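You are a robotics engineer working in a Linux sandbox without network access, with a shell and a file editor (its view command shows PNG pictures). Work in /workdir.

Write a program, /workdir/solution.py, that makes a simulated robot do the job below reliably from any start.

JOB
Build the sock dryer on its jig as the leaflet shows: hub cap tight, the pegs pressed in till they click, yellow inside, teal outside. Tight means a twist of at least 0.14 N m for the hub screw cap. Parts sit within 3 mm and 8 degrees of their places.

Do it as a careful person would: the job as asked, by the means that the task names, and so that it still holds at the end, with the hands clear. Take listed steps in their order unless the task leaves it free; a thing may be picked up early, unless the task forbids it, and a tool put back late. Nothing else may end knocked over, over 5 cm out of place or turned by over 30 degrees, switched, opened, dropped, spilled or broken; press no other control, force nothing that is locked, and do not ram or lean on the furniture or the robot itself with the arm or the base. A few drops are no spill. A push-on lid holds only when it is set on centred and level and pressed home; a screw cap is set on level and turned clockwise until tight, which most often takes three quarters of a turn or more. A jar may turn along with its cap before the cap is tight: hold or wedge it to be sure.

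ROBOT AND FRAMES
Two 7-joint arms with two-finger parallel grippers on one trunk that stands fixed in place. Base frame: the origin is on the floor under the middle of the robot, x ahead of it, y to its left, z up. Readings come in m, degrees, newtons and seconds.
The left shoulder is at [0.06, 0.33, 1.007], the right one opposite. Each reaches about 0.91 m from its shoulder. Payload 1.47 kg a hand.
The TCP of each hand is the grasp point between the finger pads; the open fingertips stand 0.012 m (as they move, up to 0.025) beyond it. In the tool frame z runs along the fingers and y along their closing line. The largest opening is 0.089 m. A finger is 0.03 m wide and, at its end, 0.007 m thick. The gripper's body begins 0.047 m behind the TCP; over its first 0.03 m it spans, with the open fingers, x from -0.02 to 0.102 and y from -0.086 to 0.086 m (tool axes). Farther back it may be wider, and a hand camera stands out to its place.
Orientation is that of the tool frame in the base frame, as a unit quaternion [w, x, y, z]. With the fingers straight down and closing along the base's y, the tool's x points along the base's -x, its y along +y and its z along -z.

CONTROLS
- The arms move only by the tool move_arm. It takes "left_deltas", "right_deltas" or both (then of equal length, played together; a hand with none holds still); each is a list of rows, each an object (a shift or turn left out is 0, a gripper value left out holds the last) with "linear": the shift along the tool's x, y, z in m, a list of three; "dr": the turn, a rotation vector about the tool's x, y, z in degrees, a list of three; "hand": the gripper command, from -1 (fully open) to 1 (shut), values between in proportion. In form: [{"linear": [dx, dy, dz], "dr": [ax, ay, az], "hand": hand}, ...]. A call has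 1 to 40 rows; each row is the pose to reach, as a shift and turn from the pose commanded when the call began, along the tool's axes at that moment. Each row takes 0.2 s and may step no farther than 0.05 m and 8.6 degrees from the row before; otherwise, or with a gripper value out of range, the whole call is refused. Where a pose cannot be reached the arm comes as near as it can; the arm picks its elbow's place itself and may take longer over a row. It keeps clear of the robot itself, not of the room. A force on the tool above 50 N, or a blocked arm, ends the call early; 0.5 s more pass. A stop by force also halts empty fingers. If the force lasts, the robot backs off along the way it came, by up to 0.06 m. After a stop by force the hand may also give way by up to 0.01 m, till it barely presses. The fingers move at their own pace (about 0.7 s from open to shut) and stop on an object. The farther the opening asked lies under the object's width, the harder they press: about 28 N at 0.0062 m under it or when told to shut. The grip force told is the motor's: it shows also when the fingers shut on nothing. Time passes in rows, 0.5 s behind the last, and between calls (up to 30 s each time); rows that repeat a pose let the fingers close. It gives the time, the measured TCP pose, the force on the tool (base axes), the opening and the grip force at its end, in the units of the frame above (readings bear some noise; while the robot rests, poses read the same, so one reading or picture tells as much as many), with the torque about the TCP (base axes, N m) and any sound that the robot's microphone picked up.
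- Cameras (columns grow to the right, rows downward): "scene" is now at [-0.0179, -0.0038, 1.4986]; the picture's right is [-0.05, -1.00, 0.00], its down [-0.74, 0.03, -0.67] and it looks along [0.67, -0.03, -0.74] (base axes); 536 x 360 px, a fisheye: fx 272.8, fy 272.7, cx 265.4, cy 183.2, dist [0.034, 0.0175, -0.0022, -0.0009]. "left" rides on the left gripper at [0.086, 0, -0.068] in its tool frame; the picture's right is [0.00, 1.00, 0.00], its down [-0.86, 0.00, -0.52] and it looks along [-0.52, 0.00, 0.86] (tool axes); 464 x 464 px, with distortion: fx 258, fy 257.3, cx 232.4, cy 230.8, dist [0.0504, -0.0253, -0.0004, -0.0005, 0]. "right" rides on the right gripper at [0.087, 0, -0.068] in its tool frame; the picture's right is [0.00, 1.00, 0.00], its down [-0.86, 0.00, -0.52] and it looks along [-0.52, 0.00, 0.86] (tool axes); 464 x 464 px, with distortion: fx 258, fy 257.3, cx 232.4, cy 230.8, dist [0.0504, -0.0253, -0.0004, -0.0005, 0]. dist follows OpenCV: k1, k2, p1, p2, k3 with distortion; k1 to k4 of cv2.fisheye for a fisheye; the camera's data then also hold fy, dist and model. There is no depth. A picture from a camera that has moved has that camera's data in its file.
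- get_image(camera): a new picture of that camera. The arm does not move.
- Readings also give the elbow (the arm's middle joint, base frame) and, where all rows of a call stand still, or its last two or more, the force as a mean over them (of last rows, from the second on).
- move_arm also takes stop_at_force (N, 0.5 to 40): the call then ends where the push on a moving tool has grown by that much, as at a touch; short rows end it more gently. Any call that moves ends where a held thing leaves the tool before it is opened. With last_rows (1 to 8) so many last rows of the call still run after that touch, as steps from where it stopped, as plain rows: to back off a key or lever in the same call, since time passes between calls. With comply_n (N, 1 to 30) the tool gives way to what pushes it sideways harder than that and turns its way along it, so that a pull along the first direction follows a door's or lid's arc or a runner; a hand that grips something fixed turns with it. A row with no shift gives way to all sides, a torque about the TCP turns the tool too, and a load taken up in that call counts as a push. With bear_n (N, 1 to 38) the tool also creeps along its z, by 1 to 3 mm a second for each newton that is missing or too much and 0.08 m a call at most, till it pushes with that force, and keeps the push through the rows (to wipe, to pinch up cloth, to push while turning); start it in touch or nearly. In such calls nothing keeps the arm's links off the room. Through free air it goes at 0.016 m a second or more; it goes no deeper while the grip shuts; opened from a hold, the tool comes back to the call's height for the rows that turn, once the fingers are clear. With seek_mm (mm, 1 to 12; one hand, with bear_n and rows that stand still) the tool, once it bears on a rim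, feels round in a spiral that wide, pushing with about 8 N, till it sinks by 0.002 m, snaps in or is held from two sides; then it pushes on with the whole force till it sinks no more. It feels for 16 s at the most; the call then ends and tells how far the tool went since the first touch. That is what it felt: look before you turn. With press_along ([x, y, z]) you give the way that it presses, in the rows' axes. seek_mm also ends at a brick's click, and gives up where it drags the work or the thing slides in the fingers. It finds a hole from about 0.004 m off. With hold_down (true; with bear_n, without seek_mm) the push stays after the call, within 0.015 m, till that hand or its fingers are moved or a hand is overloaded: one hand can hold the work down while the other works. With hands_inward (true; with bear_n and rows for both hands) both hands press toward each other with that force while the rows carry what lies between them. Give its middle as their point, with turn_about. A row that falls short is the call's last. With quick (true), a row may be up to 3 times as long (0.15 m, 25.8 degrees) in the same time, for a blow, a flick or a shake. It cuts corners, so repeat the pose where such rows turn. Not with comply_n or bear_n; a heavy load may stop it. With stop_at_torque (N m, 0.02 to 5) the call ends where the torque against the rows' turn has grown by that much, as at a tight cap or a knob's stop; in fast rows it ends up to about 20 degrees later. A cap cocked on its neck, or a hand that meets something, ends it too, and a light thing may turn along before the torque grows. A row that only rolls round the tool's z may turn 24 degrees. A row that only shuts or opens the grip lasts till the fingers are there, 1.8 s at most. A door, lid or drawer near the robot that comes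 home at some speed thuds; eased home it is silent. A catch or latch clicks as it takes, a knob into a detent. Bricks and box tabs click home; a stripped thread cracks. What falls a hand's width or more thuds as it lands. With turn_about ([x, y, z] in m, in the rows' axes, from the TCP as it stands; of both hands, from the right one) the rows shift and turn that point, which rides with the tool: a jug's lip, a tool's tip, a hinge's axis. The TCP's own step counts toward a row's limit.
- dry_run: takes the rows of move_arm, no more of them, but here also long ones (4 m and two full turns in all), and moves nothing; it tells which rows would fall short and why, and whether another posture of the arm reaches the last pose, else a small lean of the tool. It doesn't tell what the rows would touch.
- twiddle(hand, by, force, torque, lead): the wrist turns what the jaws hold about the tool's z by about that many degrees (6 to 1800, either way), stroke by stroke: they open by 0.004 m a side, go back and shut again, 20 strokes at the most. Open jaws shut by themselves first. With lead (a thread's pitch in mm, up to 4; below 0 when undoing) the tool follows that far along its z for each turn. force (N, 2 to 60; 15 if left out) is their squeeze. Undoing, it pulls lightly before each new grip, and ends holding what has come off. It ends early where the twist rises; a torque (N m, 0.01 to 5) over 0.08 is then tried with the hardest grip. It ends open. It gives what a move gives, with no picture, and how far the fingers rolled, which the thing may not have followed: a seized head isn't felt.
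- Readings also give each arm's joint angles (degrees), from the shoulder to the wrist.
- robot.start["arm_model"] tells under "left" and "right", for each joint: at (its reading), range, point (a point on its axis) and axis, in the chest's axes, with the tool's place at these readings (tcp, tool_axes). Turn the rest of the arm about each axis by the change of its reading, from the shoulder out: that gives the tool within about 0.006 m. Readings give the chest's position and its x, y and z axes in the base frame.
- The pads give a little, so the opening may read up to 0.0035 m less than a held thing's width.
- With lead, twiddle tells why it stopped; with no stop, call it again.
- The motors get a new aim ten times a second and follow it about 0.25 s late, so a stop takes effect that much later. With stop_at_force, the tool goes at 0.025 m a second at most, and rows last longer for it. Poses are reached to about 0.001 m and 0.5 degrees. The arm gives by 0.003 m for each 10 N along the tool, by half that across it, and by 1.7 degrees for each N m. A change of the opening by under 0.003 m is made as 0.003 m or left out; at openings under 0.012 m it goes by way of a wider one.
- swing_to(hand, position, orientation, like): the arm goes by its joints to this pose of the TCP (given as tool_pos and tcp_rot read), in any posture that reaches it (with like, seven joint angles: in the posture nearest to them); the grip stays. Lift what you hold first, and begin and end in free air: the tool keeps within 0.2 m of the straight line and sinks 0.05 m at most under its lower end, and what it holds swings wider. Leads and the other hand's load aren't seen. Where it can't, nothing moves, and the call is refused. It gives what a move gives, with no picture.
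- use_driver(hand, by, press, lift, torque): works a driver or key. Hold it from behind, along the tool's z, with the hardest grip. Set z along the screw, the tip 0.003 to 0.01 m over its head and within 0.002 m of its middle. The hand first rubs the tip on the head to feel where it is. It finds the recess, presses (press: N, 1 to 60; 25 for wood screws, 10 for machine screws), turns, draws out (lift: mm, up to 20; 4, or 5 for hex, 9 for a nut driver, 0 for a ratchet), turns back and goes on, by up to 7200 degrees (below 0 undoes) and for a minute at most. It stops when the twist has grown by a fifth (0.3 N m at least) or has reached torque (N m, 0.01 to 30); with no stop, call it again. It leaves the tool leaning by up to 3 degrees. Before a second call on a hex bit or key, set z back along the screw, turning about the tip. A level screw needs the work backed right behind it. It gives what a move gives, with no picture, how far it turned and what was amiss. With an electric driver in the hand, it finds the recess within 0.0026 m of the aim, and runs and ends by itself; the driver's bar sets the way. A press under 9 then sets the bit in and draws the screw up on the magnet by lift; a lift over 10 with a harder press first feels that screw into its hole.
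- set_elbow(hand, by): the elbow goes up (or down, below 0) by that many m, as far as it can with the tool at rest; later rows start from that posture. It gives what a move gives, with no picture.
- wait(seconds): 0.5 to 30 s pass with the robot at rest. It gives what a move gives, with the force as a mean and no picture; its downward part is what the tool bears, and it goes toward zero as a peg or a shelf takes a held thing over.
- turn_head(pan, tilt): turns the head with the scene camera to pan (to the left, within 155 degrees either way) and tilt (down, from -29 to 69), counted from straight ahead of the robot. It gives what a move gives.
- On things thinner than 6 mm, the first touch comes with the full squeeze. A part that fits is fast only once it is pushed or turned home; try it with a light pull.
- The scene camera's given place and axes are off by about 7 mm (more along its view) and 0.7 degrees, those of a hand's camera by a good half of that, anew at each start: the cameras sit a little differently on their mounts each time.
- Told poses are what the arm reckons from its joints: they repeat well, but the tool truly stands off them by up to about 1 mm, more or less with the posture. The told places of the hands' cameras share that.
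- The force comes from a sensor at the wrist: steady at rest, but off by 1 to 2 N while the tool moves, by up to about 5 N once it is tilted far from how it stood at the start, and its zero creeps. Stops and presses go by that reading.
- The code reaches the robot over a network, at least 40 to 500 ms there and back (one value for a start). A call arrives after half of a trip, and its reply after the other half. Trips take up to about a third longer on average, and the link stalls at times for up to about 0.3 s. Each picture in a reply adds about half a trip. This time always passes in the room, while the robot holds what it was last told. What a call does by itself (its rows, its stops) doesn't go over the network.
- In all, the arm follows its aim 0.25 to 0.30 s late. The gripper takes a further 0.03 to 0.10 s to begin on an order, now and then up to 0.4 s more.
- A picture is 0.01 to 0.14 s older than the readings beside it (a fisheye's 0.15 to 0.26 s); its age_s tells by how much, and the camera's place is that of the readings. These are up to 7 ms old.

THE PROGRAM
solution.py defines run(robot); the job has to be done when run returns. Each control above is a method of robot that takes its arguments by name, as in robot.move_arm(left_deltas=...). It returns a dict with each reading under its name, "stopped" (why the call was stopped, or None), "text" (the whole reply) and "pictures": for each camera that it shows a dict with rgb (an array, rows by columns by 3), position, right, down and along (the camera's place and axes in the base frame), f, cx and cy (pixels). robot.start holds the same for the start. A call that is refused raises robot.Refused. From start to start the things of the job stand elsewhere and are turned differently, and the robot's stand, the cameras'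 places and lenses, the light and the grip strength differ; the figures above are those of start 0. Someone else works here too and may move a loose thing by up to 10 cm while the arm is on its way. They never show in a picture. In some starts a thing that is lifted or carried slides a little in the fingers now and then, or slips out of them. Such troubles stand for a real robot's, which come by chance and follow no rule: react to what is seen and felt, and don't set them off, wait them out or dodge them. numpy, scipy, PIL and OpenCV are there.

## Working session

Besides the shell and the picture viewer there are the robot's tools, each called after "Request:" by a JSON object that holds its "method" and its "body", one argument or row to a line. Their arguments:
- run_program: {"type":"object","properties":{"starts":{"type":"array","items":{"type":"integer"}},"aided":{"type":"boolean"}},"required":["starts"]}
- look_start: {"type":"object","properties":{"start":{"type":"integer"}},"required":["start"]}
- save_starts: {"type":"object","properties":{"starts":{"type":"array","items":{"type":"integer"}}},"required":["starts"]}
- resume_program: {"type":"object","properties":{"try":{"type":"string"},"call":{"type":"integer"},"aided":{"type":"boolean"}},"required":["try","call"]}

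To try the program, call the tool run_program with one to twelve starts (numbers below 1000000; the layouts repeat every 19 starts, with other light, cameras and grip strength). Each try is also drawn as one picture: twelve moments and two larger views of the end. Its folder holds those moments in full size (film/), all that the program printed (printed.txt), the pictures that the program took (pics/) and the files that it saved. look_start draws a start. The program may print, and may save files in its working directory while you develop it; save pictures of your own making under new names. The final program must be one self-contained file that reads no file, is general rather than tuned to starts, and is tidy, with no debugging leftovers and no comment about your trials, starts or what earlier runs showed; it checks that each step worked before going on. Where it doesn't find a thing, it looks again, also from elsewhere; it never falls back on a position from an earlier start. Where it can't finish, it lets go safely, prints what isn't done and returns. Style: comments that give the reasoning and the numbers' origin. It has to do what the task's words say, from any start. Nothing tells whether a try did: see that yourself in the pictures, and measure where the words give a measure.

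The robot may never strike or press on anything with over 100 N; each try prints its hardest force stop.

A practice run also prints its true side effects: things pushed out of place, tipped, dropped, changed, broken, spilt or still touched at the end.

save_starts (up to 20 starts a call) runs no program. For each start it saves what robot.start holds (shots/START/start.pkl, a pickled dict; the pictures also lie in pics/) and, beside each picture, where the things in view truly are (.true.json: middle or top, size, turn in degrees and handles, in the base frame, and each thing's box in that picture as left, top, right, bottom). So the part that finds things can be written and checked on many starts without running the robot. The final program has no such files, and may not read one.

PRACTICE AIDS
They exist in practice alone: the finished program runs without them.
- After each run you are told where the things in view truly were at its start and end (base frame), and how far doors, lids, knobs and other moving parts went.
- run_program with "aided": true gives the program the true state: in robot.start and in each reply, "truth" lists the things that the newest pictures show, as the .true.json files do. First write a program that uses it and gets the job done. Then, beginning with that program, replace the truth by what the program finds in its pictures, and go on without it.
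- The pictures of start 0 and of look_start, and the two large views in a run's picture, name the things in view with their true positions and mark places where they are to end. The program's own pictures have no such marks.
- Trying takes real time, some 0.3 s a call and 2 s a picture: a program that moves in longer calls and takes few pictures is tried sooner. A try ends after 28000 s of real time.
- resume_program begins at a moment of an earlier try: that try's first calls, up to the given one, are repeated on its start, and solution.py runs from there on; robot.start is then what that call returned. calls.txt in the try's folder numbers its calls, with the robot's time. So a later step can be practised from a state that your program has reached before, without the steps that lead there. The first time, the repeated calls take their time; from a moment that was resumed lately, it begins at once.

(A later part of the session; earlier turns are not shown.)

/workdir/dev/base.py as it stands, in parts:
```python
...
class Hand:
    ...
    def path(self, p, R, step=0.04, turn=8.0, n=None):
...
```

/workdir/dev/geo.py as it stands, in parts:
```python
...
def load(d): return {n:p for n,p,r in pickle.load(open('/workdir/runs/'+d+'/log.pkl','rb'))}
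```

```bash
cd /workdir && cat src/p1_geometry.py src/p2_hand.py
```

```text
"""Builds the sock dryer on its jig in the leaflet's order: arms, cap, yellow pegs, teal pegs.

The head camera only finds the jig.  Both hand cameras are then calibrated on the hub, and every
part is measured by fitting its known edges to a close picture.  Every move is checked against a
hull of the gripper and a model of what stands on the table.  Lengths are in m, angles in degrees.
"""
import functools
import itertools

import cv2
import numpy as np
from scipy.spatial.transform import Rotation

MM = 0.001
UP = np.array([0.0, 0.0, 1.0])

# The product and its jig, measured in close pictures of the hand cameras.
# Heights count from the top of the hub's wedges, which the cameras see best.
TABLE, BOARD = -95.6 * MM, -17.6 * MM
BOARD_RADIUS, HUB_RADIUS, PIN_RADIUS = 168 * MM, 35.5 * MM, 25 * MM
POST_HEIGHT = 10.5 * MM
# An arm's frame: origin on its underside below the root hole, x towards the tip.
ARM_ROOT, ARM_TIP, ARM_HEIGHT = -8.8 * MM, 138.2 * MM, 17.6 * MM
SOCKETS, SOCKET_TOP, SOCKET_RADIUS = (67 * MM, 129.8 * MM), 15.05 * MM, 8.4 * MM
# The cap's frame: origin in the middle of its underside.
FLANGE_RADIUS, FLANGE_TOP, KNOB_RADIUS, CAP_HEIGHT = 29.3 * MM, 2 * MM, 16 * MM, 18 * MM
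# A peg's frame: origin in the middle of its top, x along its 16 mm profile.
PEG_LENGTH, STUD_LENGTH, PEG_IN_RACK = 65 * MM, 10 * MM, 70 * MM
BAR_WIDTH = 12 * MM  # of arms and pegs alike


class Trouble(Exception):
    """A step went wrong; the caller may look again and retry it."""


# ---------------------------------------------------------------------------------- geometry

def rot(vector):
    """Rotation matrix of a rotation vector in degrees."""
    return cv2.Rodrigues(np.radians(np.asarray(vector, float)))[0]


def rotvec(R):
    return Rotation.from_matrix(R).as_rotvec(degrees=True)


def wrap(angle, period=360):
    return (angle + period / 2) % period - period / 2


def heading(angle):
    return np.array([np.cos(np.radians(angle)), np.sin(np.radians(angle)), 0.0])


def bearing(vector):
    return float(np.degrees(np.arctan2(vector[1], vector[0])))


def length(vector):
    return float(np.linalg.norm(vector))


class Pose:
    """A frame: position p, and axes as the columns of R."""

    def __init__(self, p=(0, 0, 0), R=np.eye(3)):
        self.p, self.R = np.array(p, float), R

    def __mul__(self, other):
        return Pose(self.p + self.R @ other.p, self.R @ other.R)

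    def __add__(self, shift):
        return Pose(self.p + shift, self.R)

    def __call__(self, points):
        return self.p + np.asarray(points, float) @ self.R.T

    @property
    def inverse(self):
        return Pose(-self.R.T @ self.p, self.R.T)

    @property
    def yaw(self):
        return bearing(self.R[:, 0])

    def towards(self, other, share):
        return Pose(self.p + share * (other.p - self.p), self.R @ rot(share * rotvec(self.R.T @ other.R)))


def level(p, yaw=0.0):
    return Pose(p, rot(yaw * UP))


def tool(yaw, lean=0.0, roll=0.0):
    """Fingers down, the camera's side towards yaw; with lean the fingers point that way too."""
    return rot([0, 0, yaw]) @ rot([roll, 0, 0]) @ rot([0, -lean, 0]) @ np.diag([1.0, -1.0, -1.0])


def between(a, b, step, turn):
    """Evenly spaced poses after a up to b."""
    count = int(np.ceil(max(length(b.p - a.p) / step, length(rotvec(a.R.T @ b.R)) / turn, 1)))
    return [a.towards(b, (i + 1) / count) for i in range(count)]


# ---------------------------------------------------------------------------------- clearance

FULL_OPENING = 88.7 * MM


def fingertip(opening):
    """How far the tips stand beyond the TCP: 12 mm when open, more as their 54.7 mm links swing in."""
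    return np.sqrt(54.7 ** 2 - (35 - (FULL_OPENING - opening) / MM / 2) ** 2) * MM - 30 * MM


def prism(front, back, slack):
    """Points (x, y, z, radius) on a solid between two rectangles (z, x0, x1, y0, y1), all in mm."""
    front, back = np.array(front, float), np.array(back, float)
    points = []
    for share in np.linspace(0, 1, int(length(back - front) / 14) + 2):
        z, x0, x1, y0, y1 = front + share * (back - front)
        xs, ys = np.linspace(x0, x1, int((x1 - x0) / 8) + 2), np.linspace(y0, y1, int((y1 - y0) / 8) + 2)
        points += [(x, y, z, slack) for x in xs for y in ys if share == 0 or x in (x0, x1) or y in (y0, y1)]
    return np.array(points) * MM


@functools.cache
def gripper_hull(opening):
    """The gripper's skin in the tool frame, from side pictures taken with the other hand.

    The pads are placed to a millimetre and get no slack; the rest gets 2 to 4 mm."""
    tip, inner = fingertip(opening) / MM, opening / MM / 2
    knee_y, knee_z = (np.interp(opening / MM, (12, 30, 89), end) for end in ((57, 65, 86), (-45, -47, -62)))
    finger = np.vstack([
        prism((tip, -15, 15, inner, inner + 7), (tip - 15, -15, 15, inner, inner + 7), 0),
        prism((tip - 16, -15, 15, inner, inner + 12), (tip - 42, -15, 15, inner, inner + 14), 1),
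        prism((tip - 42, -13, 13, inner + 7, inner + 14), (knee_z, -10, 10, knee_y - 7, knee_y), 2)])
    return np.vstack([
        finger, finger * [1, -1, 1, 1],
        prism((-47, -25, 25, -52, 52), (-150, -38, 38, -47, 47), 3),    # body
        prism((-76, -62, -35, -18, 18), (-113, -62, -35, -18, 18), 3),  # box behind it
        prism((-60, 95, 102, -15, 15), (-76, 76, 112, -15, 15), 3),     # camera
        prism((-76, 76, 112, -15, 15), (-120, 38, 50, -15, 15), 3),     # its bracket
        prism((-150, -36, 36, -50, 50), (-190, -36, 36, -50, 50), 4),   # flange
        np.array([[0, 0, -215, 48], [0, 0, -255, 48]]) * MM])           # wrist


def pinch(point, yaw, lean, width):
    """The tool's pose that takes a thing of this width with the fingers' lowest corner level with point.

    The upright line through point passes the TCP, so that pushes along it twist nothing; at a strong
    lean it would miss the pads, and then passes just beside that corner instead."""
    angle = np.radians(abs(lean))
    depth = fingertip(width) * np.cos(angle) + 15 * MM * np.sin(angle)
    ahead = fingertip(width) * np.sin(angle) - 15 * MM * np.cos(angle)
    return Pose(point + depth * UP - np.sign(lean) * max(0, ahead) * heading(yaw), tool(yaw, lean))


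def balls(pose, points):
    """Points (x, y, z, radius) of a frame, in the frame's parent."""
    return np.c_[pose(points[:, :3]), points[:, 3]]


class Room:
    """What stands on the table: by name, upright solids (x0, y0, x1, y1, radius, top) round a line."""

    def __init__(self, table):
        self.table, self.solids = table, {}

    def put(self, name, *solids):
        self.solids[name] = np.array([[*a[:2], *b[:2], radius, top] for a, b, radius, top in solids]).reshape(-1, 6)

    def forget(self, name):
        self.solids.pop(name, None)

    def gap(self, points, skip=()):
        """Smallest distance of the points (x, y, z, radius) from anything, counted up to 40 mm."""
        far = 40 * MM
        gap = far if 'table' in skip else min(far, (points[:, 2] - points[:, 3]).min() - self.table)
        solids = np.vstack([np.zeros((0, 6))] + [s for name, s in self.solids.items() if name not in skip])
        low = (points[:, :3] - points[:, 3:]).min(0) - far
        high = (points[:, :2] + points[:, 3:]).max(0) + far
        solids = solids[(np.maximum(solids[:, :2], solids[:, 2:4]) + solids[:, 4:5] > low[:2]).all(1)
                        & (np.minimum(solids[:, :2], solids[:, 2:4]) - solids[:, 4:5] < high).all(1)
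                        & (solids[:, 5] > low[2])]
        if not len(solids):
            return gap
        points = points[points[:, 2] - points[:, 3] < solids[:, 5].max() + far]
        dx, dy = points[:, :1] - solids[:, 0], points[:, 1:2] - solids[:, 1]
        ux, uy = (solids[:, 2:4] - solids[:, :2]).T
        along = np.clip((dx * ux + dy * uy) / (ux * ux + uy * uy + 1e-12), 0, 1)
        beside = np.hypot(dx - along * ux, dy - along * uy) - solids[:, 4]
        above = points[:, 2:3] - solids[:, 5]
        distance = np.where((beside > 0) & (above > 0), np.hypot(beside, above), np.maximum(beside, above))
        return min(gap, (distance - points[:, 3:]).min())


# ---------------------------------------------------------------------------------- the robot

# From the arm model: the wrist's last bend lies 247 mm behind the TCP and 76 mm off the tool's axis,
# and at most 649 mm from the shoulder.  The last 7 mm are left unused, as the arm gets inexact there.
WRIST_BACK, WRIST_ASIDE, STRETCH = 247 * MM, 76 * MM, 642 * MM
GIVE = np.array([0.15, 0.15, 0.3]) * MM  # per newton along the tool's axes, as the robot's data tell
NO_LOAD = np.zeros((0, 4))


class Link:
    """The robot and its newest readings, shared by both hands."""

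    def __init__(self, robot):
        self.robot, self.readings = robot, robot.start

    def call(self, control, **arguments):
        try:
            self.readings = getattr(self.robot, control)(**arguments)
        except self.robot.Refused as refusal:
            raise Trouble(f'{control} was refused: {refusal}')
        return self.readings

    def picture(self, camera):
        return self.robot.get_image(camera=camera)['pictures'][camera]


class Hand:
    """One arm: its kinematics, its clearance in the room, and its moves."""

    def __init__(self, link, side, room):
        self.link, self.side, self.room = link, side, room
        start = link.robot.start
        model = start['arm_model'][side]
        chest = Pose(start['chest position'], np.array(start['chest axes']).T)
        self.zero, self.limits = np.array(model['at']), np.array(model['range'], float)
        self.points, self.axes = chest(model['point']), np.array(model['axis']) @ chest.R.T
        self.axes /= np.linalg.norm(self.axes, axis=1)[:, None]
        self.end = chest * Pose(model['tcp'], np.array(model['tool_axes']).T)
        self.shoulder = self.points[0]
        self.load = NO_LOAD  # points of what is held, in the tool frame
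        self.aim = self.pose  # the pose last commanded; under a push it differs from the measured one

    def reading(self, name):
        return np.array(self.link.readings[f'{self.side}_{name}'], float)

    @property
    def pose(self):
        return Pose(self.reading('tool_pos'), Rotation.from_quat(np.roll(self.reading('tcp_rot'), -1)).as_matrix())

    @property
    def opening(self):
        return float(self.reading('opening'))

    def azimuth(self, point):
        return bearing(point - self.shoulder)

    # ------------------------------------------------------------------------------ kinematics

    def forward(self, joints):
        """The tool's pose, and each joint's centre and axis."""
        p, R, points, axes = np.zeros(3), np.eye(3), [], []
        for point, axis, angle in zip(self.points, self.axes, joints - self.zero):
            points.append(p + R @ point)
            axes.append(R @ axis)
            R = R @ rot(axis * angle)
            p = points[-1] - R @ point
        return Pose(p, R) * self.end, np.array(points), np.array(axes)

    def wrist(self, pose):
        """Where the wrist's last bend lies when it is turned towards the shoulder."""
        back = pose.p - WRIST_BACK * pose.R[:, 2]
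        aside = self.shoulder - back
        aside -= (aside @ pose.R[:, 2]) * pose.R[:, 2]
        return back + WRIST_ASIDE * aside / max(length(aside), 1e-6)

    def stretch(self, pose):
        return length(self.wrist(pose) - self.shoulder)

    def solve(self, pose, joints, swivel=0.0):
        """Joint angles for a pose by damped least squares, the third joint near swivel; or None."""
        joints = np.array(joints, float)
        for _ in range(60):
            reached, points, axes = self.forward(joints)
            miss = np.r_[pose.p - reached.p, 0.2 * np.radians(rotvec(pose.R @ reached.R.T)),
                         0.005 * np.radians(swivel - joints[2])]
            J = np.r_[np.cross(axes, reached.p - points).T, 0.2 * axes.T, 0.005 * np.eye(7)[2:3]]
            step = np.degrees(np.linalg.solve(J.T @ J + 2e-5 * np.eye(7), J.T @ miss))
            # 8 degrees are kept from each joint's end for the short straight moves that follow.
            moved = np.clip(joints + step * min(1, 20 / np.abs(step).max()),
                            self.limits[:, 0] + 8, self.limits[:, 1] - 8)
            done, joints = np.abs(moved - joints).max() < 0.05, moved
            if done:
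                break
        return joints if length(miss[:6]) < 1.5 * MM else None

    def posture(self, pose):
        """A posture with the elbow up and the wrist little twisted, or None."""
        if self.stretch(pose) > STRETCH + 1e-4:
            return None
        spin = np.sign(self.axes[0, 2])
        azimuth = self.azimuth(self.wrist(pose))
        turn = -spin * wrap(pose.yaw - azimuth)
        best, best_cost = None, np.inf
        for twist, bend in ((0, 40), (0, -40), (70, 40), (-70, 40)):
            joints = self.solve(pose, [spin * azimuth, 30, 0, 100, twist, bend, wrap(turn - twist)])
            if joints is not None and self.room.gap(self.links(joints)) > 3 * MM:
                cost = 2 * abs(joints[2]) + abs(joints[4]) + 0.3 * abs(joints[6])
                if cost < best_cost:
                    best, best_cost = joints, cost
                if abs(joints[2]) < 10 and abs(joints[4]) < 70:
                    break
        return best

    # ------------------------------------------------------------------------------ clearance

    def links(self, joints):
        """Balls that cover the forearm and the wrist; the radii are from pictures of the arm."""
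        _, points, axes = self.forward(joints)
        elbow, wrist = points[3], points[5]
        return np.array([[*(wrist + side * axes[5]), 45 * MM] for side in (-45 * MM, 0, 45 * MM)]
                        + [[*(wrist + share * (elbow - wrist)), 55 * MM] for share in np.linspace(0.25, 1, 6)])

    def gap(self, pose, opening, skip=(), load=NO_LOAD):
        """Clearance of the gripper and its load at a pose."""
        return self.room.gap(balls(pose, np.vstack([gripper_hull(round(opening, 3)), load])), skip)

    def fits(self, poses, opening, skip=(), load=NO_LOAD, gap=1 * MM):
        return (all(self.stretch(pose) <= STRETCH + 1e-4 for pose in poses)
                and all(self.gap(pose, opening, skip, load) >= gap for pose in poses))

    def raised(self, pose, by):
        """The pose lifted, and drawn towards the shoulder as far as the reach demands."""
        pose = pose + by * UP
        for _ in range(100):
            if self.stretch(pose) <= STRETCH:
                break
            pose = pose + -2 * MM * heading(self.azimuth(self.wrist(pose)))
        return pose

    # ------------------------------------------------------------------------------ moves

    def play(self, poses, opening=None, **options):
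        """Runs through the poses, one a row; tells whether the call was stopped."""
        here = self.aim.inverse
        rows = [{'linear': (here * pose).p.tolist(), 'dr': rotvec((here * pose).R).tolist()} for pose in poses]
        if opening is not None:
            for row in rows:
                row['hand'] = float(np.clip(1 - 2 * opening / FULL_OPENING, -1, 1))
        reply = self.link.call('move_arm', **{self.side + '_deltas': rows}, **options)
        # The robot takes the measured pose as its new aim after a stop, a shortfall or a search.
        reset = reply['stopped'] or 'out of reach' in reply['text'] or 'bear_n' in options
        self.aim = self.pose if reset else poses[-1]
        return bool(reply['stopped'])

    def grip(self, opening):
        self.play([self.aim] * 2, opening)

    def line(self, pose, step=25 * MM, opening=None, **options):
        """A straight move, in calls of 40 rows at the most; tells whether it was stopped."""
        for _ in range(8):
            poses = between(self.aim, pose, step, 7)
            if self.play(poses[:40], opening, **options):
                return True
            if len(poses) <= 40:
                break
        return False

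    def move(self, pose, careful=False, opening=None):
        """A straight move through free air.  Near things it goes slowly and stops at a touch."""
        touch = {'stop_at_force': 10} if careful else {}
        if self.line(pose, (5 if careful else 25) * MM, opening, **touch):
            raise Trouble(f'the {self.side} hand was stopped on its way')
        if length(self.pose.p - pose.p) > 4 * MM:
            self.aim = self.pose
            raise Trouble(f'the {self.side} hand fell short')

    def settle(self, pose):
        """Comes down onto a pose to about 0.3 mm.

        The motors' aim ignores steps under half a millimetre, so the last sideways corrections
        ride on downward steps."""
        for height in (8 * MM, 4 * MM, 0):
            self.move(pose + height * UP, careful=True)
            if height == 4 * MM:
                self.aim = self.pose  # so that the last step also takes out what steady error is left

    def swing_is_clear(self, start, end, gap):
        count = int(np.abs(end - start).max() / 2.5) + 2
        for share in np.linspace(0, 1, count):
            joints = start + share * (end - start)
            if (self.gap(self.forward(joints)[0], self.opening, load=self.load) < gap
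                    or self.room.gap(self.links(joints)) < gap):
                return False
        return True

    def travel(self, goal):
        """Goes to a pose in free air, no higher than need be, so that a part would not fall far.

        Long straight moves let the elbow sink towards the table; so the arm swings by its joints to
        a chosen posture above the goal and comes down from there."""
        here, now = self.pose, self.reading('joint angles')
        gap = 16 * MM  # the arm model is good to 6 mm, and a swing is fast
        if (length(goal.p - here.p) < 0.1 and length(rotvec(here.R.T @ goal.R)) < 12
                and self.fits(between(here, goal, 10 * MM, 4), self.opening, load=self.load, gap=8 * MM)):
            return self.move(goal)
        final = self.posture(goal)
        if final is None:
            raise Trouble(f'the {self.side} hand cannot reach its goal')
        lifts = np.array([0, 20, 40, 65, 90, 120, 160, 210]) * MM
        starts = [(lift, self.raised(here, lift)) for lift in lifts]
        starts = [(lift, pose, self.solve(pose, now, now[2]) if lift else now) for lift, pose in starts]
        ends = [(lift, self.raised(goal, lift)) for lift in lifts]
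        ends = [(lift, pose, self.solve(pose, final, final[2])) for lift, pose in ends]
        starts, ends = ([(lift, pose, joints) for lift, pose, joints in options if joints is not None
                         and self.gap(pose, self.opening, load=self.load) >= gap] for options in (starts, ends))
        for (up, start, first), (down, end, last) in sorted(itertools.product(starts, ends),
                                                            key=lambda pair: pair[0][0] + pair[1][0]):
            if self.swing_is_clear(first, last, gap):
                if up:
                    self.move(start)
                self.swing(end, last)
                if down:
                    self.move(goal, careful=self.gap(goal, self.opening, load=self.load) < gap)
                return
        raise Trouble(f'the {self.side} hand has no clear way to its goal')

    def swing(self, pose, joints):
        quaternion = np.roll(Rotation.from_matrix(pose.R).as_quat(), 1)
        reply = self.link.call('swing_to', hand=self.side, position=pose.p.tolist(), orientation=quaternion.tolist(),
                               like=joints.tolist())
        self.aim = self.pose
        if reply['stopped']:
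            raise Trouble(f'the {self.side} hand was stopped in a swing')
```

```bash
cd /workdir && for f in dev/dbg.py dev/e11.py dev/vis.py dev/m4.py dev/m7.py dev/geo.py dev/show.py dev/crop.py dev/e9.py dev/e10.py; do echo "=== $f"; cat $f; done
```

```text
=== dev/dbg.py
import pickle
np.set_printoptions(precision=4, suppress=True, linewidth=200)
LOG = []
def rd(h, tag=''):
    r = h.link.readings
    extra = [l for l in r['text'].split('\n') if not l.startswith(('left_', 'right_', 'chest', 'head', 'time', 'left joints', 'right joints', 'stops so'))]
    extra = [e[:24] if 'changed by as much' in e else e[:200] for e in extra]
    print(tag, 't', r['time_s'], 'p', np.round(h.pose.p * 1000, 1), 'yaw %.0f' % h.pose.yaw, 'F', h.reading('contact_force'), 'T', h.reading('ft_torque'), 'w', h.opening, extra or '')
def snap(h, name):
    pic = h.link.picture(h.side)
    LOG.append((name, pic, dict(h.link.readings, pictures=None, side=h.side))); pickle.dump(LOG, open('log.pkl', 'wb'))
def known(robot):
    H = np.array([0.7106, 0.0322, 0.8249]); room = Room(H[2] + TABLE); link = Link(robot)
    room.put('jig', (H, H, BOARD_RADIUS + 0.002, H[2] + BOARD)); room.put('hub', (H, H, 0.036, H[2]), (H, H, 0.007, H[2] + POST_HEIGHT))
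    room.put('arms', *[(H, H + 0.155 * heading(a), 0.0085, H[2] - 0.002) for a in range(30, 360, 60)])
    for x in (.604, .658, .712, .766):
        for y in (-.228, -.27, -.312): room.put(('peg', x, y), ([x - .002, y], [x + .002, y], 0.0075, 0.8))
    room.put('leaflet', ([0.96, -0.09], [0.93, 0.3], 0.01, 1.0))
    return H, room, Hand(link, 'left', room), Hand(link, 'right', room)
=== dev/e11.py
def run(robot):
    six = robot.start['head pan, tilt'][0] > 35
    W = level([0, 0, 0], 45 if six else 0)
    H = W(np.array([0.7104, 0.0305, 0.8256])); room = Room(0.73); link = Link(robot)
    room.put('all', (H, H, 0.17, 0.84), (W([0.6, -0.27, 0]), W([0.77, -0.27, 0]), 0.07, 0.8), (W([0.93, -0.3, 0]), W([0.93, 0.4, 0]), 0.01, 1.05))
    L, R = Hand(link, 'left', room), Hand(link, 'right', room)
    def park(h, az): h.travel(Pose(h.shoulder + 0.33 * heading(az) + 0.05 * UP, tool(az)))
    park(L, 50); park(R, -50)
    link.call('turn_head', pan=0, tilt=45)
    LOG.append(('scene', link.picture('scene'), dict(link.readings, pictures=None, side='scene')))
    def view(target, dist, yaw, lean):
        Rt = tool(yaw, lean); along = Rt @ [-np.sin(np.radians(31.1)), 0, np.cos(np.radians(31.1))]
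        return Pose(target - dist * along - Rt @ [0.0865, 0, -0.0678], Rt)
    for h, sg in ((L, 1), (R, -1)):
        if six and h is R: break
        az = h.azimuth(H); done = []
        for i, (dist, dy, lean) in enumerate([(0.3, 0, 45), (0.17, 0, 31), (0.17, -60, 31), (0.17, -30, 55), (0.17, 30, 55), (0.17, 60, 31), (0.17, 0, 15)]):
            for more in (0, 10, 20, 30):
                p = view(H, dist, az + dy, lean + more)
                if h.fits([p], FULL_OPENING, gap=0.02) and h.posture(p) is not None:
                    h.travel(p); snap(h, h.side[0] + 'hub%d' % i); done.append((i, more)); break
        out = bearing(H)
        for a in (50, 90, 135):
            T = np.r_[H[:2], 0.73] + 0.28 * heading(out + sg * a)
            for lean in (31, 40, 50, 60):
                p = view(T, 0.32, h.azimuth(T), lean)
                if h.fits([p], FULL_OPENING, gap=0.02) and h.posture(p) is not None:
                    h.travel(p); snap(h, h.side[0] + 'ring%d' % a); done.append((a, lean)); break
        if six:
            for a in (135, 90, 50):
                T = np.r_[H[:2], 0.73] + 0.28 * heading(out - a); h.travel(view(T, 0.32, h.azimuth(T), 31)); snap(h, 'rring%d' % a)
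        park(h, az + sg * 60); print(done, link.readings['time_s'])
=== dev/vis.py
from base import *

class View:
    def __init__(self, pic, mount=None):
        self.rgb = np.ascontiguousarray(pic['rgb']).astype(np.float32)
        self.f = np.array([pic['f'], pic['fy']], float); self.c = np.array([pic['cx'], pic['cy']], float)
        self.dist = np.array(pic['dist'], float); self.fisheye = pic['model'] == 'fisheye'
        self.told_t = np.array(pic['position'], float)
        u, _, vt = np.linalg.svd(np.array([pic['right'], pic['down'], pic['along']], float).T)
        self.told_R = u @ vt
        self.set_mount(np.zeros(9) if mount is None else mount)
    def set_mount(self, m):
        self.t = self.told_t + self.told_R @ m[:3] / 1000
        self.R = self.told_R @ rot(m[3:6])
        self.zoom = 1 + m[6] / 100; self.off = m[7:9]
    def project(self, X):
        X = np.asarray(X, float)
        c = (X.reshape(-1, 3) - self.t) @ self.R
        n = c[:, :2] / np.maximum(c[:, 2:], 1e-3)
        r2 = np.minimum((n * n).sum(1), 400.0); d = self.dist
        if self.fisheye:
            r = np.sqrt(r2) + 1e-9; a = np.arctan(r)
            n = n * (a * np.polyval([d[3], d[2], d[1], d[0], 1], a * a) / r)[:, None]
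        else:
            r2 = np.minimum(r2, 2.0); x, y = n.T
            n = n * (1 + d[0] * r2 + d[1] * r2 * r2)[:, None] + np.c_[2 * d[2] * x * y + d[3] * (r2 + 2 * x * x), d[2] * (r2 + 2 * y * y) + 2 * d[3] * x * y]
        return (n * self.f * self.zoom + self.c + self.off).reshape(X.shape[:-1] + (2,))

def sample(img, uv):
    uv = uv.astype(np.float32)
    return cv2.remap(img, uv[..., 0], uv[..., 1], cv2.INTER_CUBIC, borderMode=cv2.BORDER_CONSTANT)

def line(a, b, n, margin=1.0):
    """edge points (mm) with tangents; the brighter side lies to the left, seen from above"""
    a, b = np.array(a, float), np.array(b, float); L = np.linalg.norm(b - a); t = (b - a) / L
    return np.c_[a + np.linspace(margin, L - margin, n)[:, None] * t, np.tile(t, (n, 1))]
def arc(c, r, angles, sign=1):
    a = np.radians(angles); z = np.zeros_like(a)
    return np.c_[np.array(c) + r * np.c_[np.cos(a), np.sin(a), z], sign * np.c_[-np.sin(a), np.cos(a), z]]
def placed(E, p, R): return np.c_[p + E[:, :3] @ R.T / 1000, E[:, 3:] @ R.T]

def measure(v, img, E, reach):
    uv = v.project(E[:, :3]); t = v.project(E[:, :3] + 1e-4 * E[:, 3:]) - uv
    t /= np.linalg.norm(t, axis=1)[:, None] + 1e-12
    n = np.c_[-t[:, 1], t[:, 0]]       # towards the darker side
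    s = np.arange(-reach - 2, reach + 2.01, 0.25)
    P = uv[:, None] + s[None, :, None] * n[:, None]
    prof = sum(sample(img, P + k * t[:, None]) for k in (-0.7, 0, 0.7)) / 3
    g = -np.gradient(cv2.GaussianBlur(prof, (0, 1), 2.0), 0.25, axis=1)
    peak = (g[:, 1:-1] >= g[:, :-2]) & (g[:, 1:-1] > g[:, 2:]) & (np.abs(s[1:-1]) <= reach)
    score = np.where(peak, g[:, 1:-1] * np.exp(-0.5 * (s[1:-1] / reach) ** 2), -1)
    k = score.argmax(1) + 1; i = np.arange(len(k))
    a, b, c = g[i, k - 1], g[i, k], g[i, k + 1]
    off = s[k] + 0.25 * 0.5 * (a - c) / np.minimum(a - 2 * b + c, -1e-6)
    h, w = img.shape
    ok = (score.max(1) > 0) & (uv > 5).all(1) & (uv < [w - 6, h - 6]).all(1)
    return uv + off[:, None] * n, n, np.where(ok, np.clip((b - 2) / 8, 0, 1), 0)

def fit(views, model, x0, sigma, reaches=(4, 3, 2, 1.5), mask=None, prep=None):
    """model(x, i) -> edges in base frame for view i; last entry of x: swell of bright areas (px)"""
    x = np.array(x0, float); sigma = np.array(sigma, float); free = np.nonzero(sigma > 0)[0]
    for reach in reaches:
        if prep: prep(x)
        obs = []
        for i, v in enumerate(views):
            E = model(x, i); q, n, w = measure(v, v.rgb[..., 2].copy(), E, reach)
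            if mask: w = w * mask(v, E, x, i)
            obs.append((q, n, w))
        W = np.concatenate([o[2] for o in obs])
        def res(x):
            if prep: prep(x)
            return np.concatenate([((v.project(model(x, i)[:, :3]) - q) * n).sum(1) + x[-1] for i, (v, (q, n, w)) in enumerate(zip(views, obs))])
        r = res(x); J = np.array([(res(x + 0.01 * np.eye(len(x))[k]) - r) / 0.01 for k in free]).T
        d = np.zeros(len(free))
        for it in range(8):
            e = r + J @ d; sc = max(0.25, reach / 2 * 0.6 ** it)
            w = W / (1 + (e / sc) ** 2) / 0.3 ** 2
            H = J.T @ (J * w[:, None]) + np.diag(1 / sigma[free] ** 2)
            d = d - np.linalg.solve(H, J.T @ (w * e) + (x[free] + d - np.array(x0)[free]) / sigma[free] ** 2)
        x[free] += d
    e = res(x); sd = np.zeros(len(x)); sd[free] = np.sqrt(np.diag(np.linalg.inv(H)))
    return x, sd, e, W
=== dev/m4.py
from vis import *
import geo
def hub_edges(half=6.4, ro=35.0):
    out = []
    a = np.sqrt(ro * ro - half * half)
    tip = [half * np.sqrt(3), half, 0]; A = [a, half, 0]; B = ro * heading(30); C = Rz(60) @ [a, -half, 0]
    W = np.vstack([line(tip, A, 10, 2.5), line(A, B, 4, 2), line(B, C, 4, 2), line(C, tip, 10, 2.5)])
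    return np.vstack([np.c_[W[:, :3] @ Rz(k).T, W[:, 3:] @ Rz(k).T] for k in range(0, 360, 60)])
def arm_edges(g):
    r0, r1, hw, zr, zb, zs, s1, s2, ro, rb, zh, rh = g   # x=0 at root hole, z=0 at the bottom
    return np.vstack([line([r0, -hw, zr], [r1, -hw, zr], 10), line([r1, hw, zr], [r0, hw, zr], 10), line([r0, hw, zr], [r0, -hw, zr], 5,2), line([r1, -hw, zr], [r1, hw, zr], 5,2),
        arc([0, 0, zr], rh, np.arange(0, 360, 30), -1),
        line([r1 + 4, -hw, zb], [s1 - 10, -hw, zb], 10), line([s1 - 10, hw, zb], [r1 + 4, hw, zb], 10),
        line([s1 + 10, -hw, zb], [s2 - 10, -hw, zb], 10), line([s2 - 10, hw, zb], [s1 + 10, hw, zb], 10),
        arc([s1, 0, zs], ro, np.r_[60:121:12, 240:301:12]), arc([s2, 0, zs], ro, np.arange(-120, 121, 15)),
        arc([s1, 0, zh], rb, np.arange(0, 360, 30), -1), arc([s2, 0, zh], rb, np.arange(0, 360, 30), -1)])
if __name__ == '__main__':
    A = geo.load('004_start0'); B = geo.load('003_start0'); C = geo.load('002_start0')
    hubs = [A[n] for n in ('hub0', 'hub1', 'hub2', 'hub3', 'hub6', 'hub7')] + [B[n] for n in ('hub0', 'hub2', 'hub3', 'hub6')] + [C['hub2']]
    arms = [A[n] for n in ('arm0', 'arm1', 'arm2', 'arm3', 'above')] + [C['arms_close']]
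    views = [View(p) for p in hubs + arms]; nh = len(hubs)
    def prep(x):
        for v in views: v.set_mount(x[:9])
    def model(x, i):
        if i < nh: return placed(hub_edges(x[13], x[14]), x[9:12] / 1000, Rz(x[12]))
        return placed(arm_edges(x[19:31]), x[15:18] / 1000, Rz(x[18]))
    a = np.array([555, 327, 730]) - 65.3 * heading(78)
    g = [-8.7, 17.3, 6, 18, 13, 16, 67.5, 130, 8.5, 3.1, 14.5, 3]
    x0 = np.r_[np.zeros(9), 710, 30, 832, 30, 6.3, 35, a, 78, g, 0]
    for lens in (0, 1):
        sig = np.r_[4, 4, 4, .5, .5, .5, lens * 1, lens * 3, lens * 3, 9, 9, 9, 9, 1, 1, 5, 5, 0, 3, np.ones(12), .5]
        x, sd, e, W = fit(views, model, x0, sig, reaches=(10, 8, 6, 4, 3, 2, 1.5, 1.5), prep=prep)
        print('mount', x[:9], '\nsd', sd[:9]); print('hub', x[9:15]); print('arm', x[15:19], a, '\n', x[19:], '\n', sd[19:])
        print('rms', np.sqrt(np.average(np.minimum(e * e, 1), weights=W)))
        for i, v in enumerate(views):
            o = x[9:13] if i < nh else x[15:19]
            E = hub_edges(x[13], x[14]) if i < nh else arm_edges(x[19:31])
            y, s, e, W = fit([v], lambda y, i: placed(E, y[:3] / 1000, Rz(y[3])), np.r_[o, 0], [9, 9, 9, 9, .5], reaches=(2, 1.5))
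            print(i, np.round(y - np.r_[o, 0], 2), np.round(s, 2), 'rms %.2f' % np.sqrt(np.average(np.minimum(e * e, 1), weights=W)))
=== dev/m7.py
from vis import *
import vis, geo, sys
log=pickle.load(open('/workdir/runs/%s/log.pkl'%sys.argv[1],'rb'))
M={'right':np.r_[1.6065,2.5837,2.5773,-0.2024,0.6102,0.0424,0,0,0],'left':np.r_[0.72,-1.99,-1.39,0.31,0.46,-0.15,0,0,0]}
ims=[]
for n,p,r in log:
    if n.startswith('cap'): continue
    v=View(p,M[r['side']]); rgb=v.rgb.copy(); v.rgb[...,2]=(rgb[...,1]-rgb[...,0]*1.0)*2
    dark=cv2.dilate((rgb.max(2)<62).astype(np.float32),np.ones((5,5)))
    yaw=bearing(quat_to_R(r[r['side']+'_tcp_rot'])[:,0])
    E=arc([0,0,2],29.2,yaw+np.r_[-40:41:4,150:211:4])
    best=None
    for z0 in (826,832,845,860):
        x,sd,e,W=fit([v],lambda x,i: placed(E,x[:3]/1000,np.eye(3)),[710.5,31,z0,0],[1,1,5,0.01],reaches=(6,4,2,1.5))
        sc=(W*(np.abs(e)<0.5)).sum()
        if best is None or sc>best[0]: best=(sc,x,sd)
    print(n,np.round(best[1],2),np.round(best[2],2),round(best[0],1), r[r['side']+'_tool_pos'])
=== dev/geo.py
import numpy as np, cv2, pickle
def K(p): return np.array([[p['f'],0,p['cx']],[0,p['fy'],p['cy']],[0,0,1.]])
def Rc(p): return np.array([p['right'],p['down'],p['along']],float).T
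def rays(p,uv):
    uv=np.asarray(uv,float).reshape(-1,1,2)
    if p['model']=='fisheye': n=cv2.fisheye.undistortPoints(uv,K(p),np.array(p['dist'],float))
    else: n=cv2.undistortPoints(uv,K(p),np.array(p['dist'],float))
    d=np.c_[n.reshape(-1,2),np.ones(len(n))]@Rc(p).T
    return d/np.linalg.norm(d,axis=1)[:,None]
def proj(p,X):
    X=np.asarray(X,float); sh=X.shape[:-1]
    c=(X.reshape(-1,3)-p['position'])@Rc(p)
    x,y=c[:,0]/c[:,2],c[:,1]/c[:,2]; r2=x*x+y*y; d=p['dist']
    if p['model']=='fisheye':
        r=np.sqrt(r2)+1e-12; t=np.arctan(r); s=t*(1+d[0]*t**2+d[1]*t**4+d[2]*t**6+d[3]*t**8)/r; xd,yd=x*s,y*s
    else:
        s=1+d[0]*r2+d[1]*r2*r2
        xd=x*s+2*d[2]*x*y+d[3]*(r2+2*x*x); yd=y*s+d[2]*(r2+2*y*y)+2*d[3]*x*y
    return np.c_[p['f']*xd+p['cx'],p['fy']*yd+p['cy']].reshape(sh+(2,))
def onz(p,uv,z):
    d=rays(p,uv); return p['position']+d*((z-p['position'][2])/d[:,2])[:,None]
def tri(obs):
    A=np.zeros((3,3));b=np.zeros(3)
    for p,uv in obs:
        d=rays(p,uv)[0];M=np.eye(3)-np.outer(d,d);A+=M;b+=M@p['position']
    return np.linalg.solve(A,b)
def ortho(p,c,z,half,res):
    n=int(2*half/res); g=(np.arange(n)-(n-1)/2)*res
    X=np.stack([c[0]-g[:,None]+0*g[None,:],c[1]-g[None,:]+0*g[:,None],np.full((n,n),z)],-1)
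    uv=proj(p,X).astype(np.float32)
    return cv2.remap(p['rgb'],uv[...,0],uv[...,1],cv2.INTER_CUBIC)
def load(d): return {n:p for n,p,r in pickle.load(open('/workdir/runs/'+d+'/log.pkl','rb'))}
=== dev/show.py
import sys,pickle,cv2,numpy as np
log=pickle.load(open(sys.argv[1]+'/log.pkl','rb'))
names=sys.argv[3:]
sc=float(sys.argv[2])
ims=[]
for n,p,r in log:
    if not names or n in names:
        im=cv2.resize(p['rgb'][::-1,::-1,::-1].copy(),None,fx=sc,fy=sc,interpolation=cv2.INTER_CUBIC)
        cv2.putText(im,n,(5,20),0,0.7,(0,255,0),2); ims.append(im)
w=max(1,int(1900//ims[0].shape[1])); w=min(w,len(ims))
while len(ims)%w: ims.append(ims[0]*0)
cv2.imwrite('/tmp/v.png',np.vstack([np.hstack(ims[i:i+w]) for i in range(0,len(ims),w)]))
=== dev/crop.py
import sys,pickle,cv2,numpy as np
# crop.py run scale x0 y0 x1 y1 cols names...   (coordinates in the picture turned by 180 deg)
log=pickle.load(open('/workdir/runs/'+sys.argv[1]+'/log.pkl','rb'))
sc=float(sys.argv[2]); x0,y0,x1,y1,w=map(int,sys.argv[3:8]); names=sys.argv[8:]
ims=[]
for n,p,r in log:
    if not names or n in names:
        im=cv2.resize(p['rgb'][::-1,::-1,::-1][y0:y1,x0:x1].copy(),None,fx=sc,fy=sc,interpolation=cv2.INTER_CUBIC)
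        cv2.putText(im,n,(5,20),0,0.6,(0,255,0),2); ims.append(im)
while len(ims)%w: ims.append(ims[0]*0)
cv2.imwrite('/tmp/v.png',np.vstack([np.hstack(ims[i:i+w]) for i in range(0,len(ims),w)]))
=== dev/e9.py
def run(robot):
    H, room, L, R = known(robot)
    L.travel(Pose([0.35, 0.5, 1.0], tool(30))); rd(L, 'park')
    cap = np.array([0.8878, -0.1451, room.table]); opts = []
    for yaw in range(-30, 70, 5):
        for lean in range(20, 65, 5):
            g = pinch(cap + 0.004 * UP, yaw, lean, 0.032); s = pinch(H + 0.004 * UP, yaw, lean, 0.032)
            if R.fits([g, g + 0.05 * UP], 0.044): opts.append((lean + abs(yaw - 13) * 0.3, yaw, lean, round(R.gap(g, 0.044, ['table']), 4)))
    print(sorted(opts)[:6]); _, yaw, lean, _ = min(opts)
    g = pinch(cap + 0.004 * UP, yaw, lean, 0.032)
    R.grip(0.044); R.travel(g + 0.05 * UP); snap(R, 'caphover'); R.settle(g + 0.02 * UP); R.move(g, True); rd(R, 'down'); snap(R, 'caparound')
    R.grip(0); rd(R, 'grip'); held = R.pose.inverse * level(cap); snap(R, 'capgrip')
    R.load = np.array([[*held.p, 0.03]]); R.move(g + 0.05 * UP)
    s = level(H, 29 - yaw) * held.inverse
    R.travel(s + 0.035 * UP); snap(R, 'posthover'); R.settle(s + 0.016 * UP); print('seat', s.p)
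    R.line(s + -0.002 * UP, 0.001, stop_at_force=4); rd(R, 'seton'); snap(R, 'seton')
    for k in range(2):
        here = R.pose; axis = level(H)
        R.play([axis * level([0, 0, 0], -a) * axis.inverse * here for a in (5, 10, 15, 15)], stop_at_torque=0.2); rd(R, 'turn')
    R.grip(0.044); R.load = NO_LOAD; R.move(R.pose + 0.04 * UP); snap(R, 'released')
    R.travel(Pose([0.4, -0.45, 1.0], tool(-20)))
    L.grip(0.044); HL = np.array([0.7104, 0.0305, 0.8256]); az = L.azimuth(HL); top = 0.009
    def at(a, z): return pinch(HL + z * UP, az + a, 14, 0.032)
    print([round(L.stretch(at(a, z)), 4) for a in (0, 60) for z in (top, 0.05)])
    L.travel(at(0, 0.05)); snap(L, 'lhover'); L.settle(at(0, top + 0.02)); L.move(at(0, top), True); rd(L, 'ldown')
    L.play([at(a, top) for a in np.linspace(0, 56, 8)[1:]])
    for k in range(12):
        L.grip(0); rd(L, 'g')
        stopped = L.play([at(a, top) for a in np.linspace(56, -56, 29)[1:]] + [at(-56, top)] * 2, stop_at_torque=0.2); rd(L, 'stroke')
        a0 = wrap(L.pose.yaw - az); L.grip(0.044); rd(L, 'o')
        if k % 3 == 0 or stopped: snap(L, 'stroke%d' % k)
        if stopped: break
        L.play([at(a, top) for a in np.linspace(a0, 56, 16)[1:]])
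    L.move(L.raised(L.pose, 0.03), True); L.travel(at(0, 0.07)); snap(L, 'done')
    L.travel(Pose([0.35, 0.5, 1.0], tool(30)))
=== dev/e10.py
def run(robot):
    H, room, L, R = known(robot)
    HL = np.array([0.7104, 0.0305, 0.8256]); az = L.azimuth(HL); top = 0.0115
    def at(a, z): return pinch(HL + z * UP, az + a, 14, 0.032)
    L.settle(at(56, top + 0.02)); L.move(at(56, top), True); rd(L, 'ldown')
    for k in range(10):
        L.grip(0); rd(L, 'g')
        stopped = L.play([at(a, top - 0.0008 * (56 - a) / 112) for a in np.linspace(56, -56, 29)[1:]] + [at(-56, top - 0.0008)] * 2, stop_at_torque=0.2); rd(L, 'stroke')
        a0 = wrap(L.pose.yaw - az); L.grip(0.044)
        snap(L, 'stroke%d' % k)
        if stopped: break
        L.play([at(a, top) for a in np.linspace(a0, 56, 16)[1:]])
    L.move(L.raised(L.pose, 0.03)); L.travel(at(0, 0.07)); snap(L, 'done')
    L.travel(Pose([0.35, 0.5, 1.0], tool(30)))
```

View /workdir/start0/pics/000_scene.png

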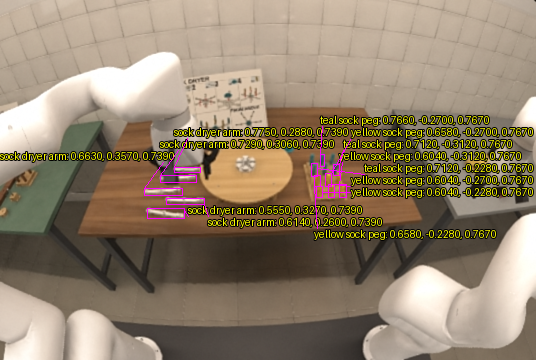

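```bash
cd /workdir && tail -5 runs/011_start0/calls.txt | cut -c1-200; python3 dev/show.py runs/012_start21 1 lhub0 lhub1 lhub2 lhub5 lhub6 lring50 lring90 lring135 rhub0 rring50 rring90 rring135
```

```text
204 441.6 s get_image
205 443.3 s move_arm
206 445.0 s swing_to
207 445.5 s get_image
208 448.3 s swing_to
```

View /tmp/v.png

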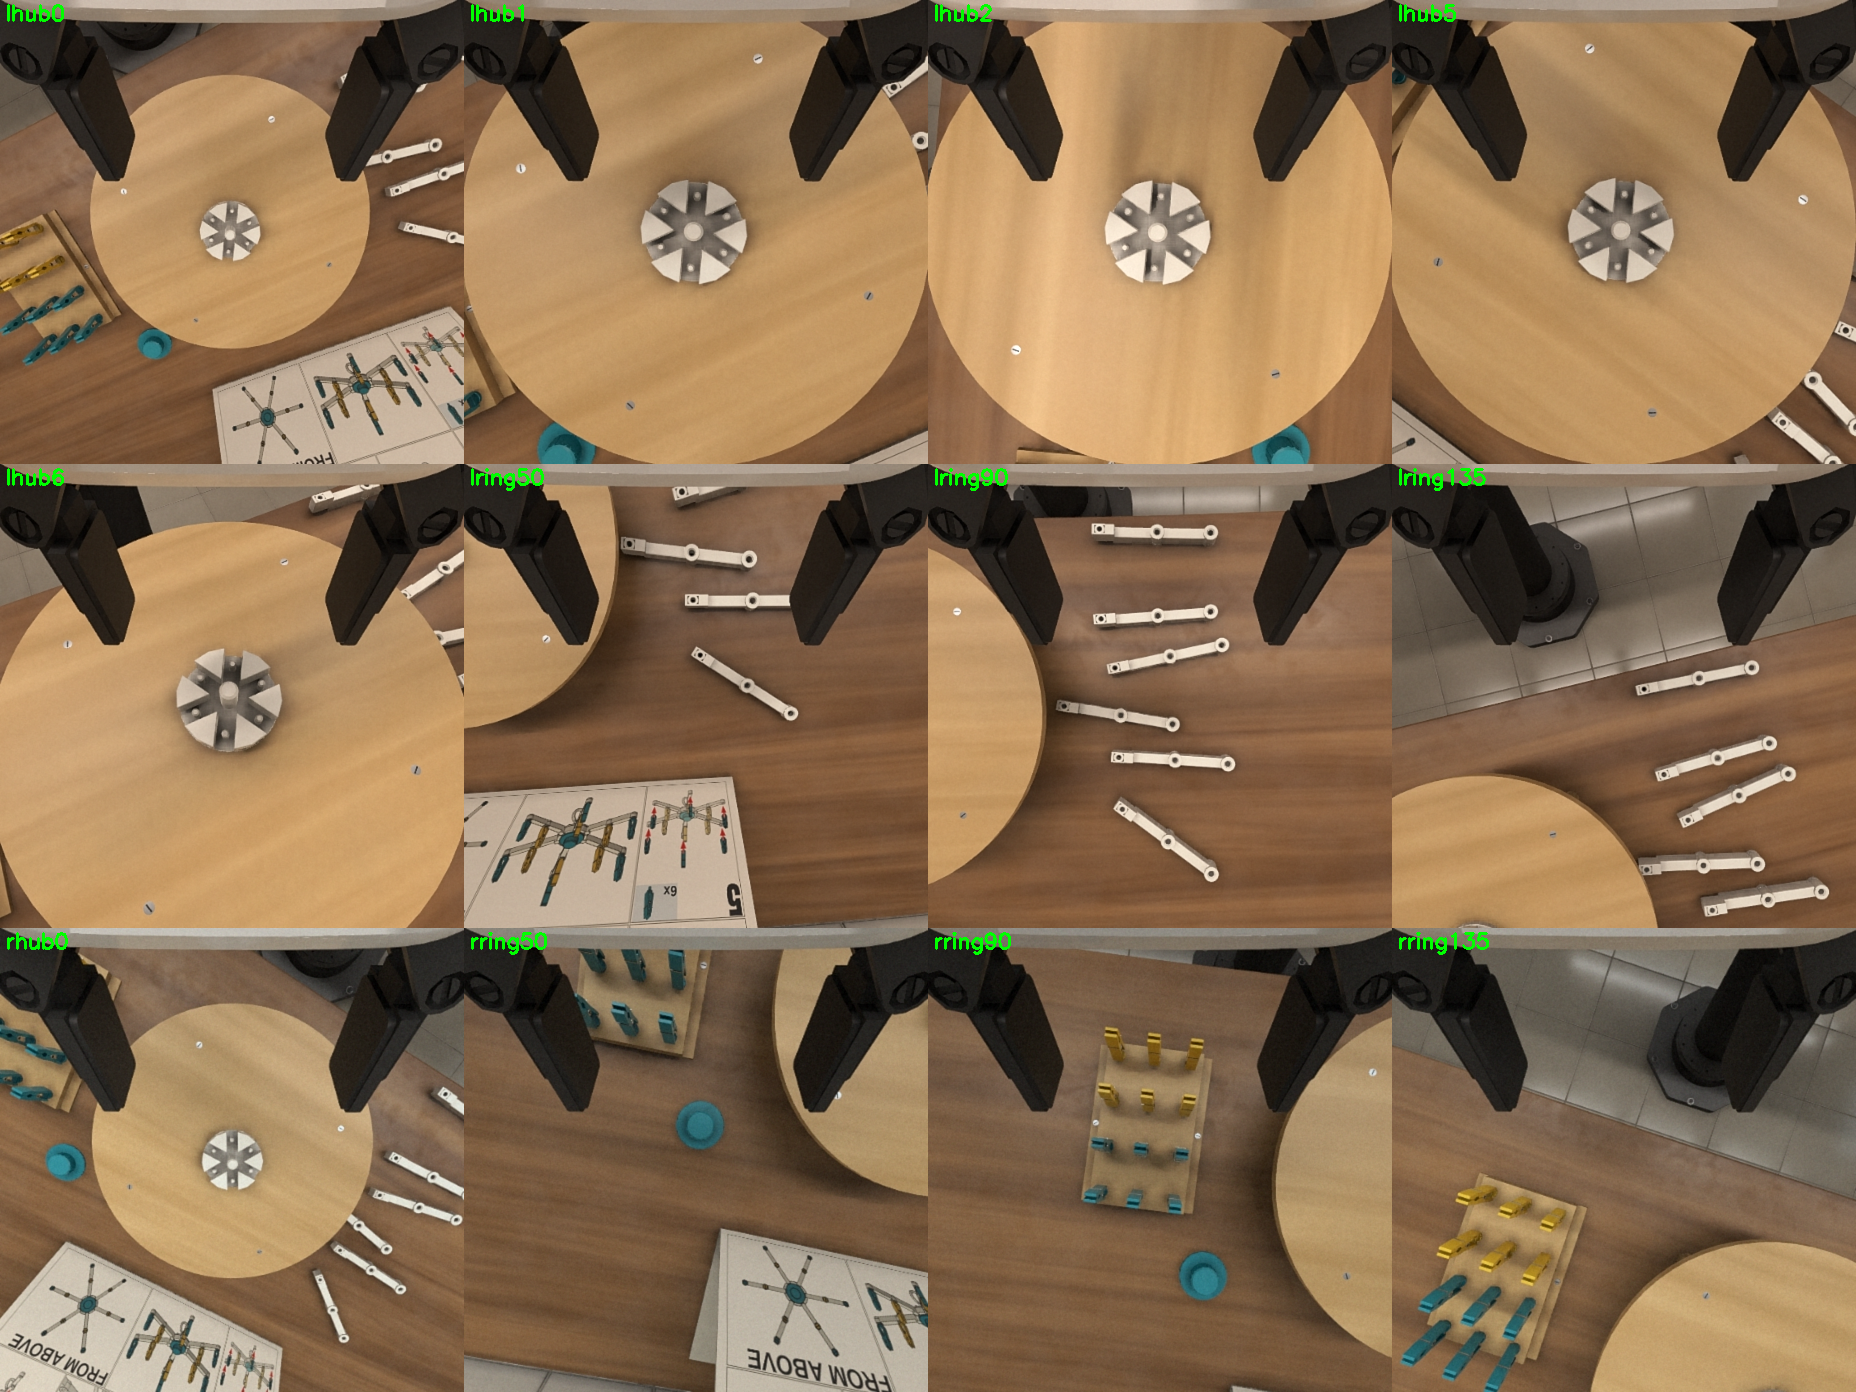

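```bash
cd /workdir && cat > dev/c1.py <<'EOF'
import sys; sys.path.insert(0,'/workdir/dev')
import geo, numpy as np, cv2
np.set_printoptions(precision=2, suppress=True, linewidth=200)
ims=[]
for s in (21,24,25,28,33,36):
    A=geo.load('012_start%d'%s)
    row=[A[n]['rgb'][::-1,::-1,::-1] for n in ('lring90','rring90','rring50')]
    sc=cv2.resize(A['scene']['rgb'][:,:,::-1],None,fx=464/360,fy=464/360)[:, 90:600]
    ims.append(np.hstack(row+[sc]))
cv2.imwrite('/tmp/v.png',cv2.resize(np.vstack(ims[1:]),None,fx=0.8,fy=0.8,interpolation=cv2.INTER_AREA))
print({k:(v if k!='rgb' else v.shape) for k,v in A['lring90'].items()})
EOF
python3 dev/c1.py
```

```text
{'position': array([0.7 , 0.31, 1.05]), 'right': array([-0.03, -1.  ,  0.  ]), 'down': array([-1.  ,  0.03,  0.  ]), 'along': array([-0., -0., -1.]), 'f': 258.0, 'cx': 232.4, 'cy': 230.8, 'fy': 257.3, 'dist': array([ 0.05, -0.03, -0.  , -0.  ,  0.  ]), 'model': 'radial', 'age_s': 0.028, 'rgb': (464, 464, 3)}
```

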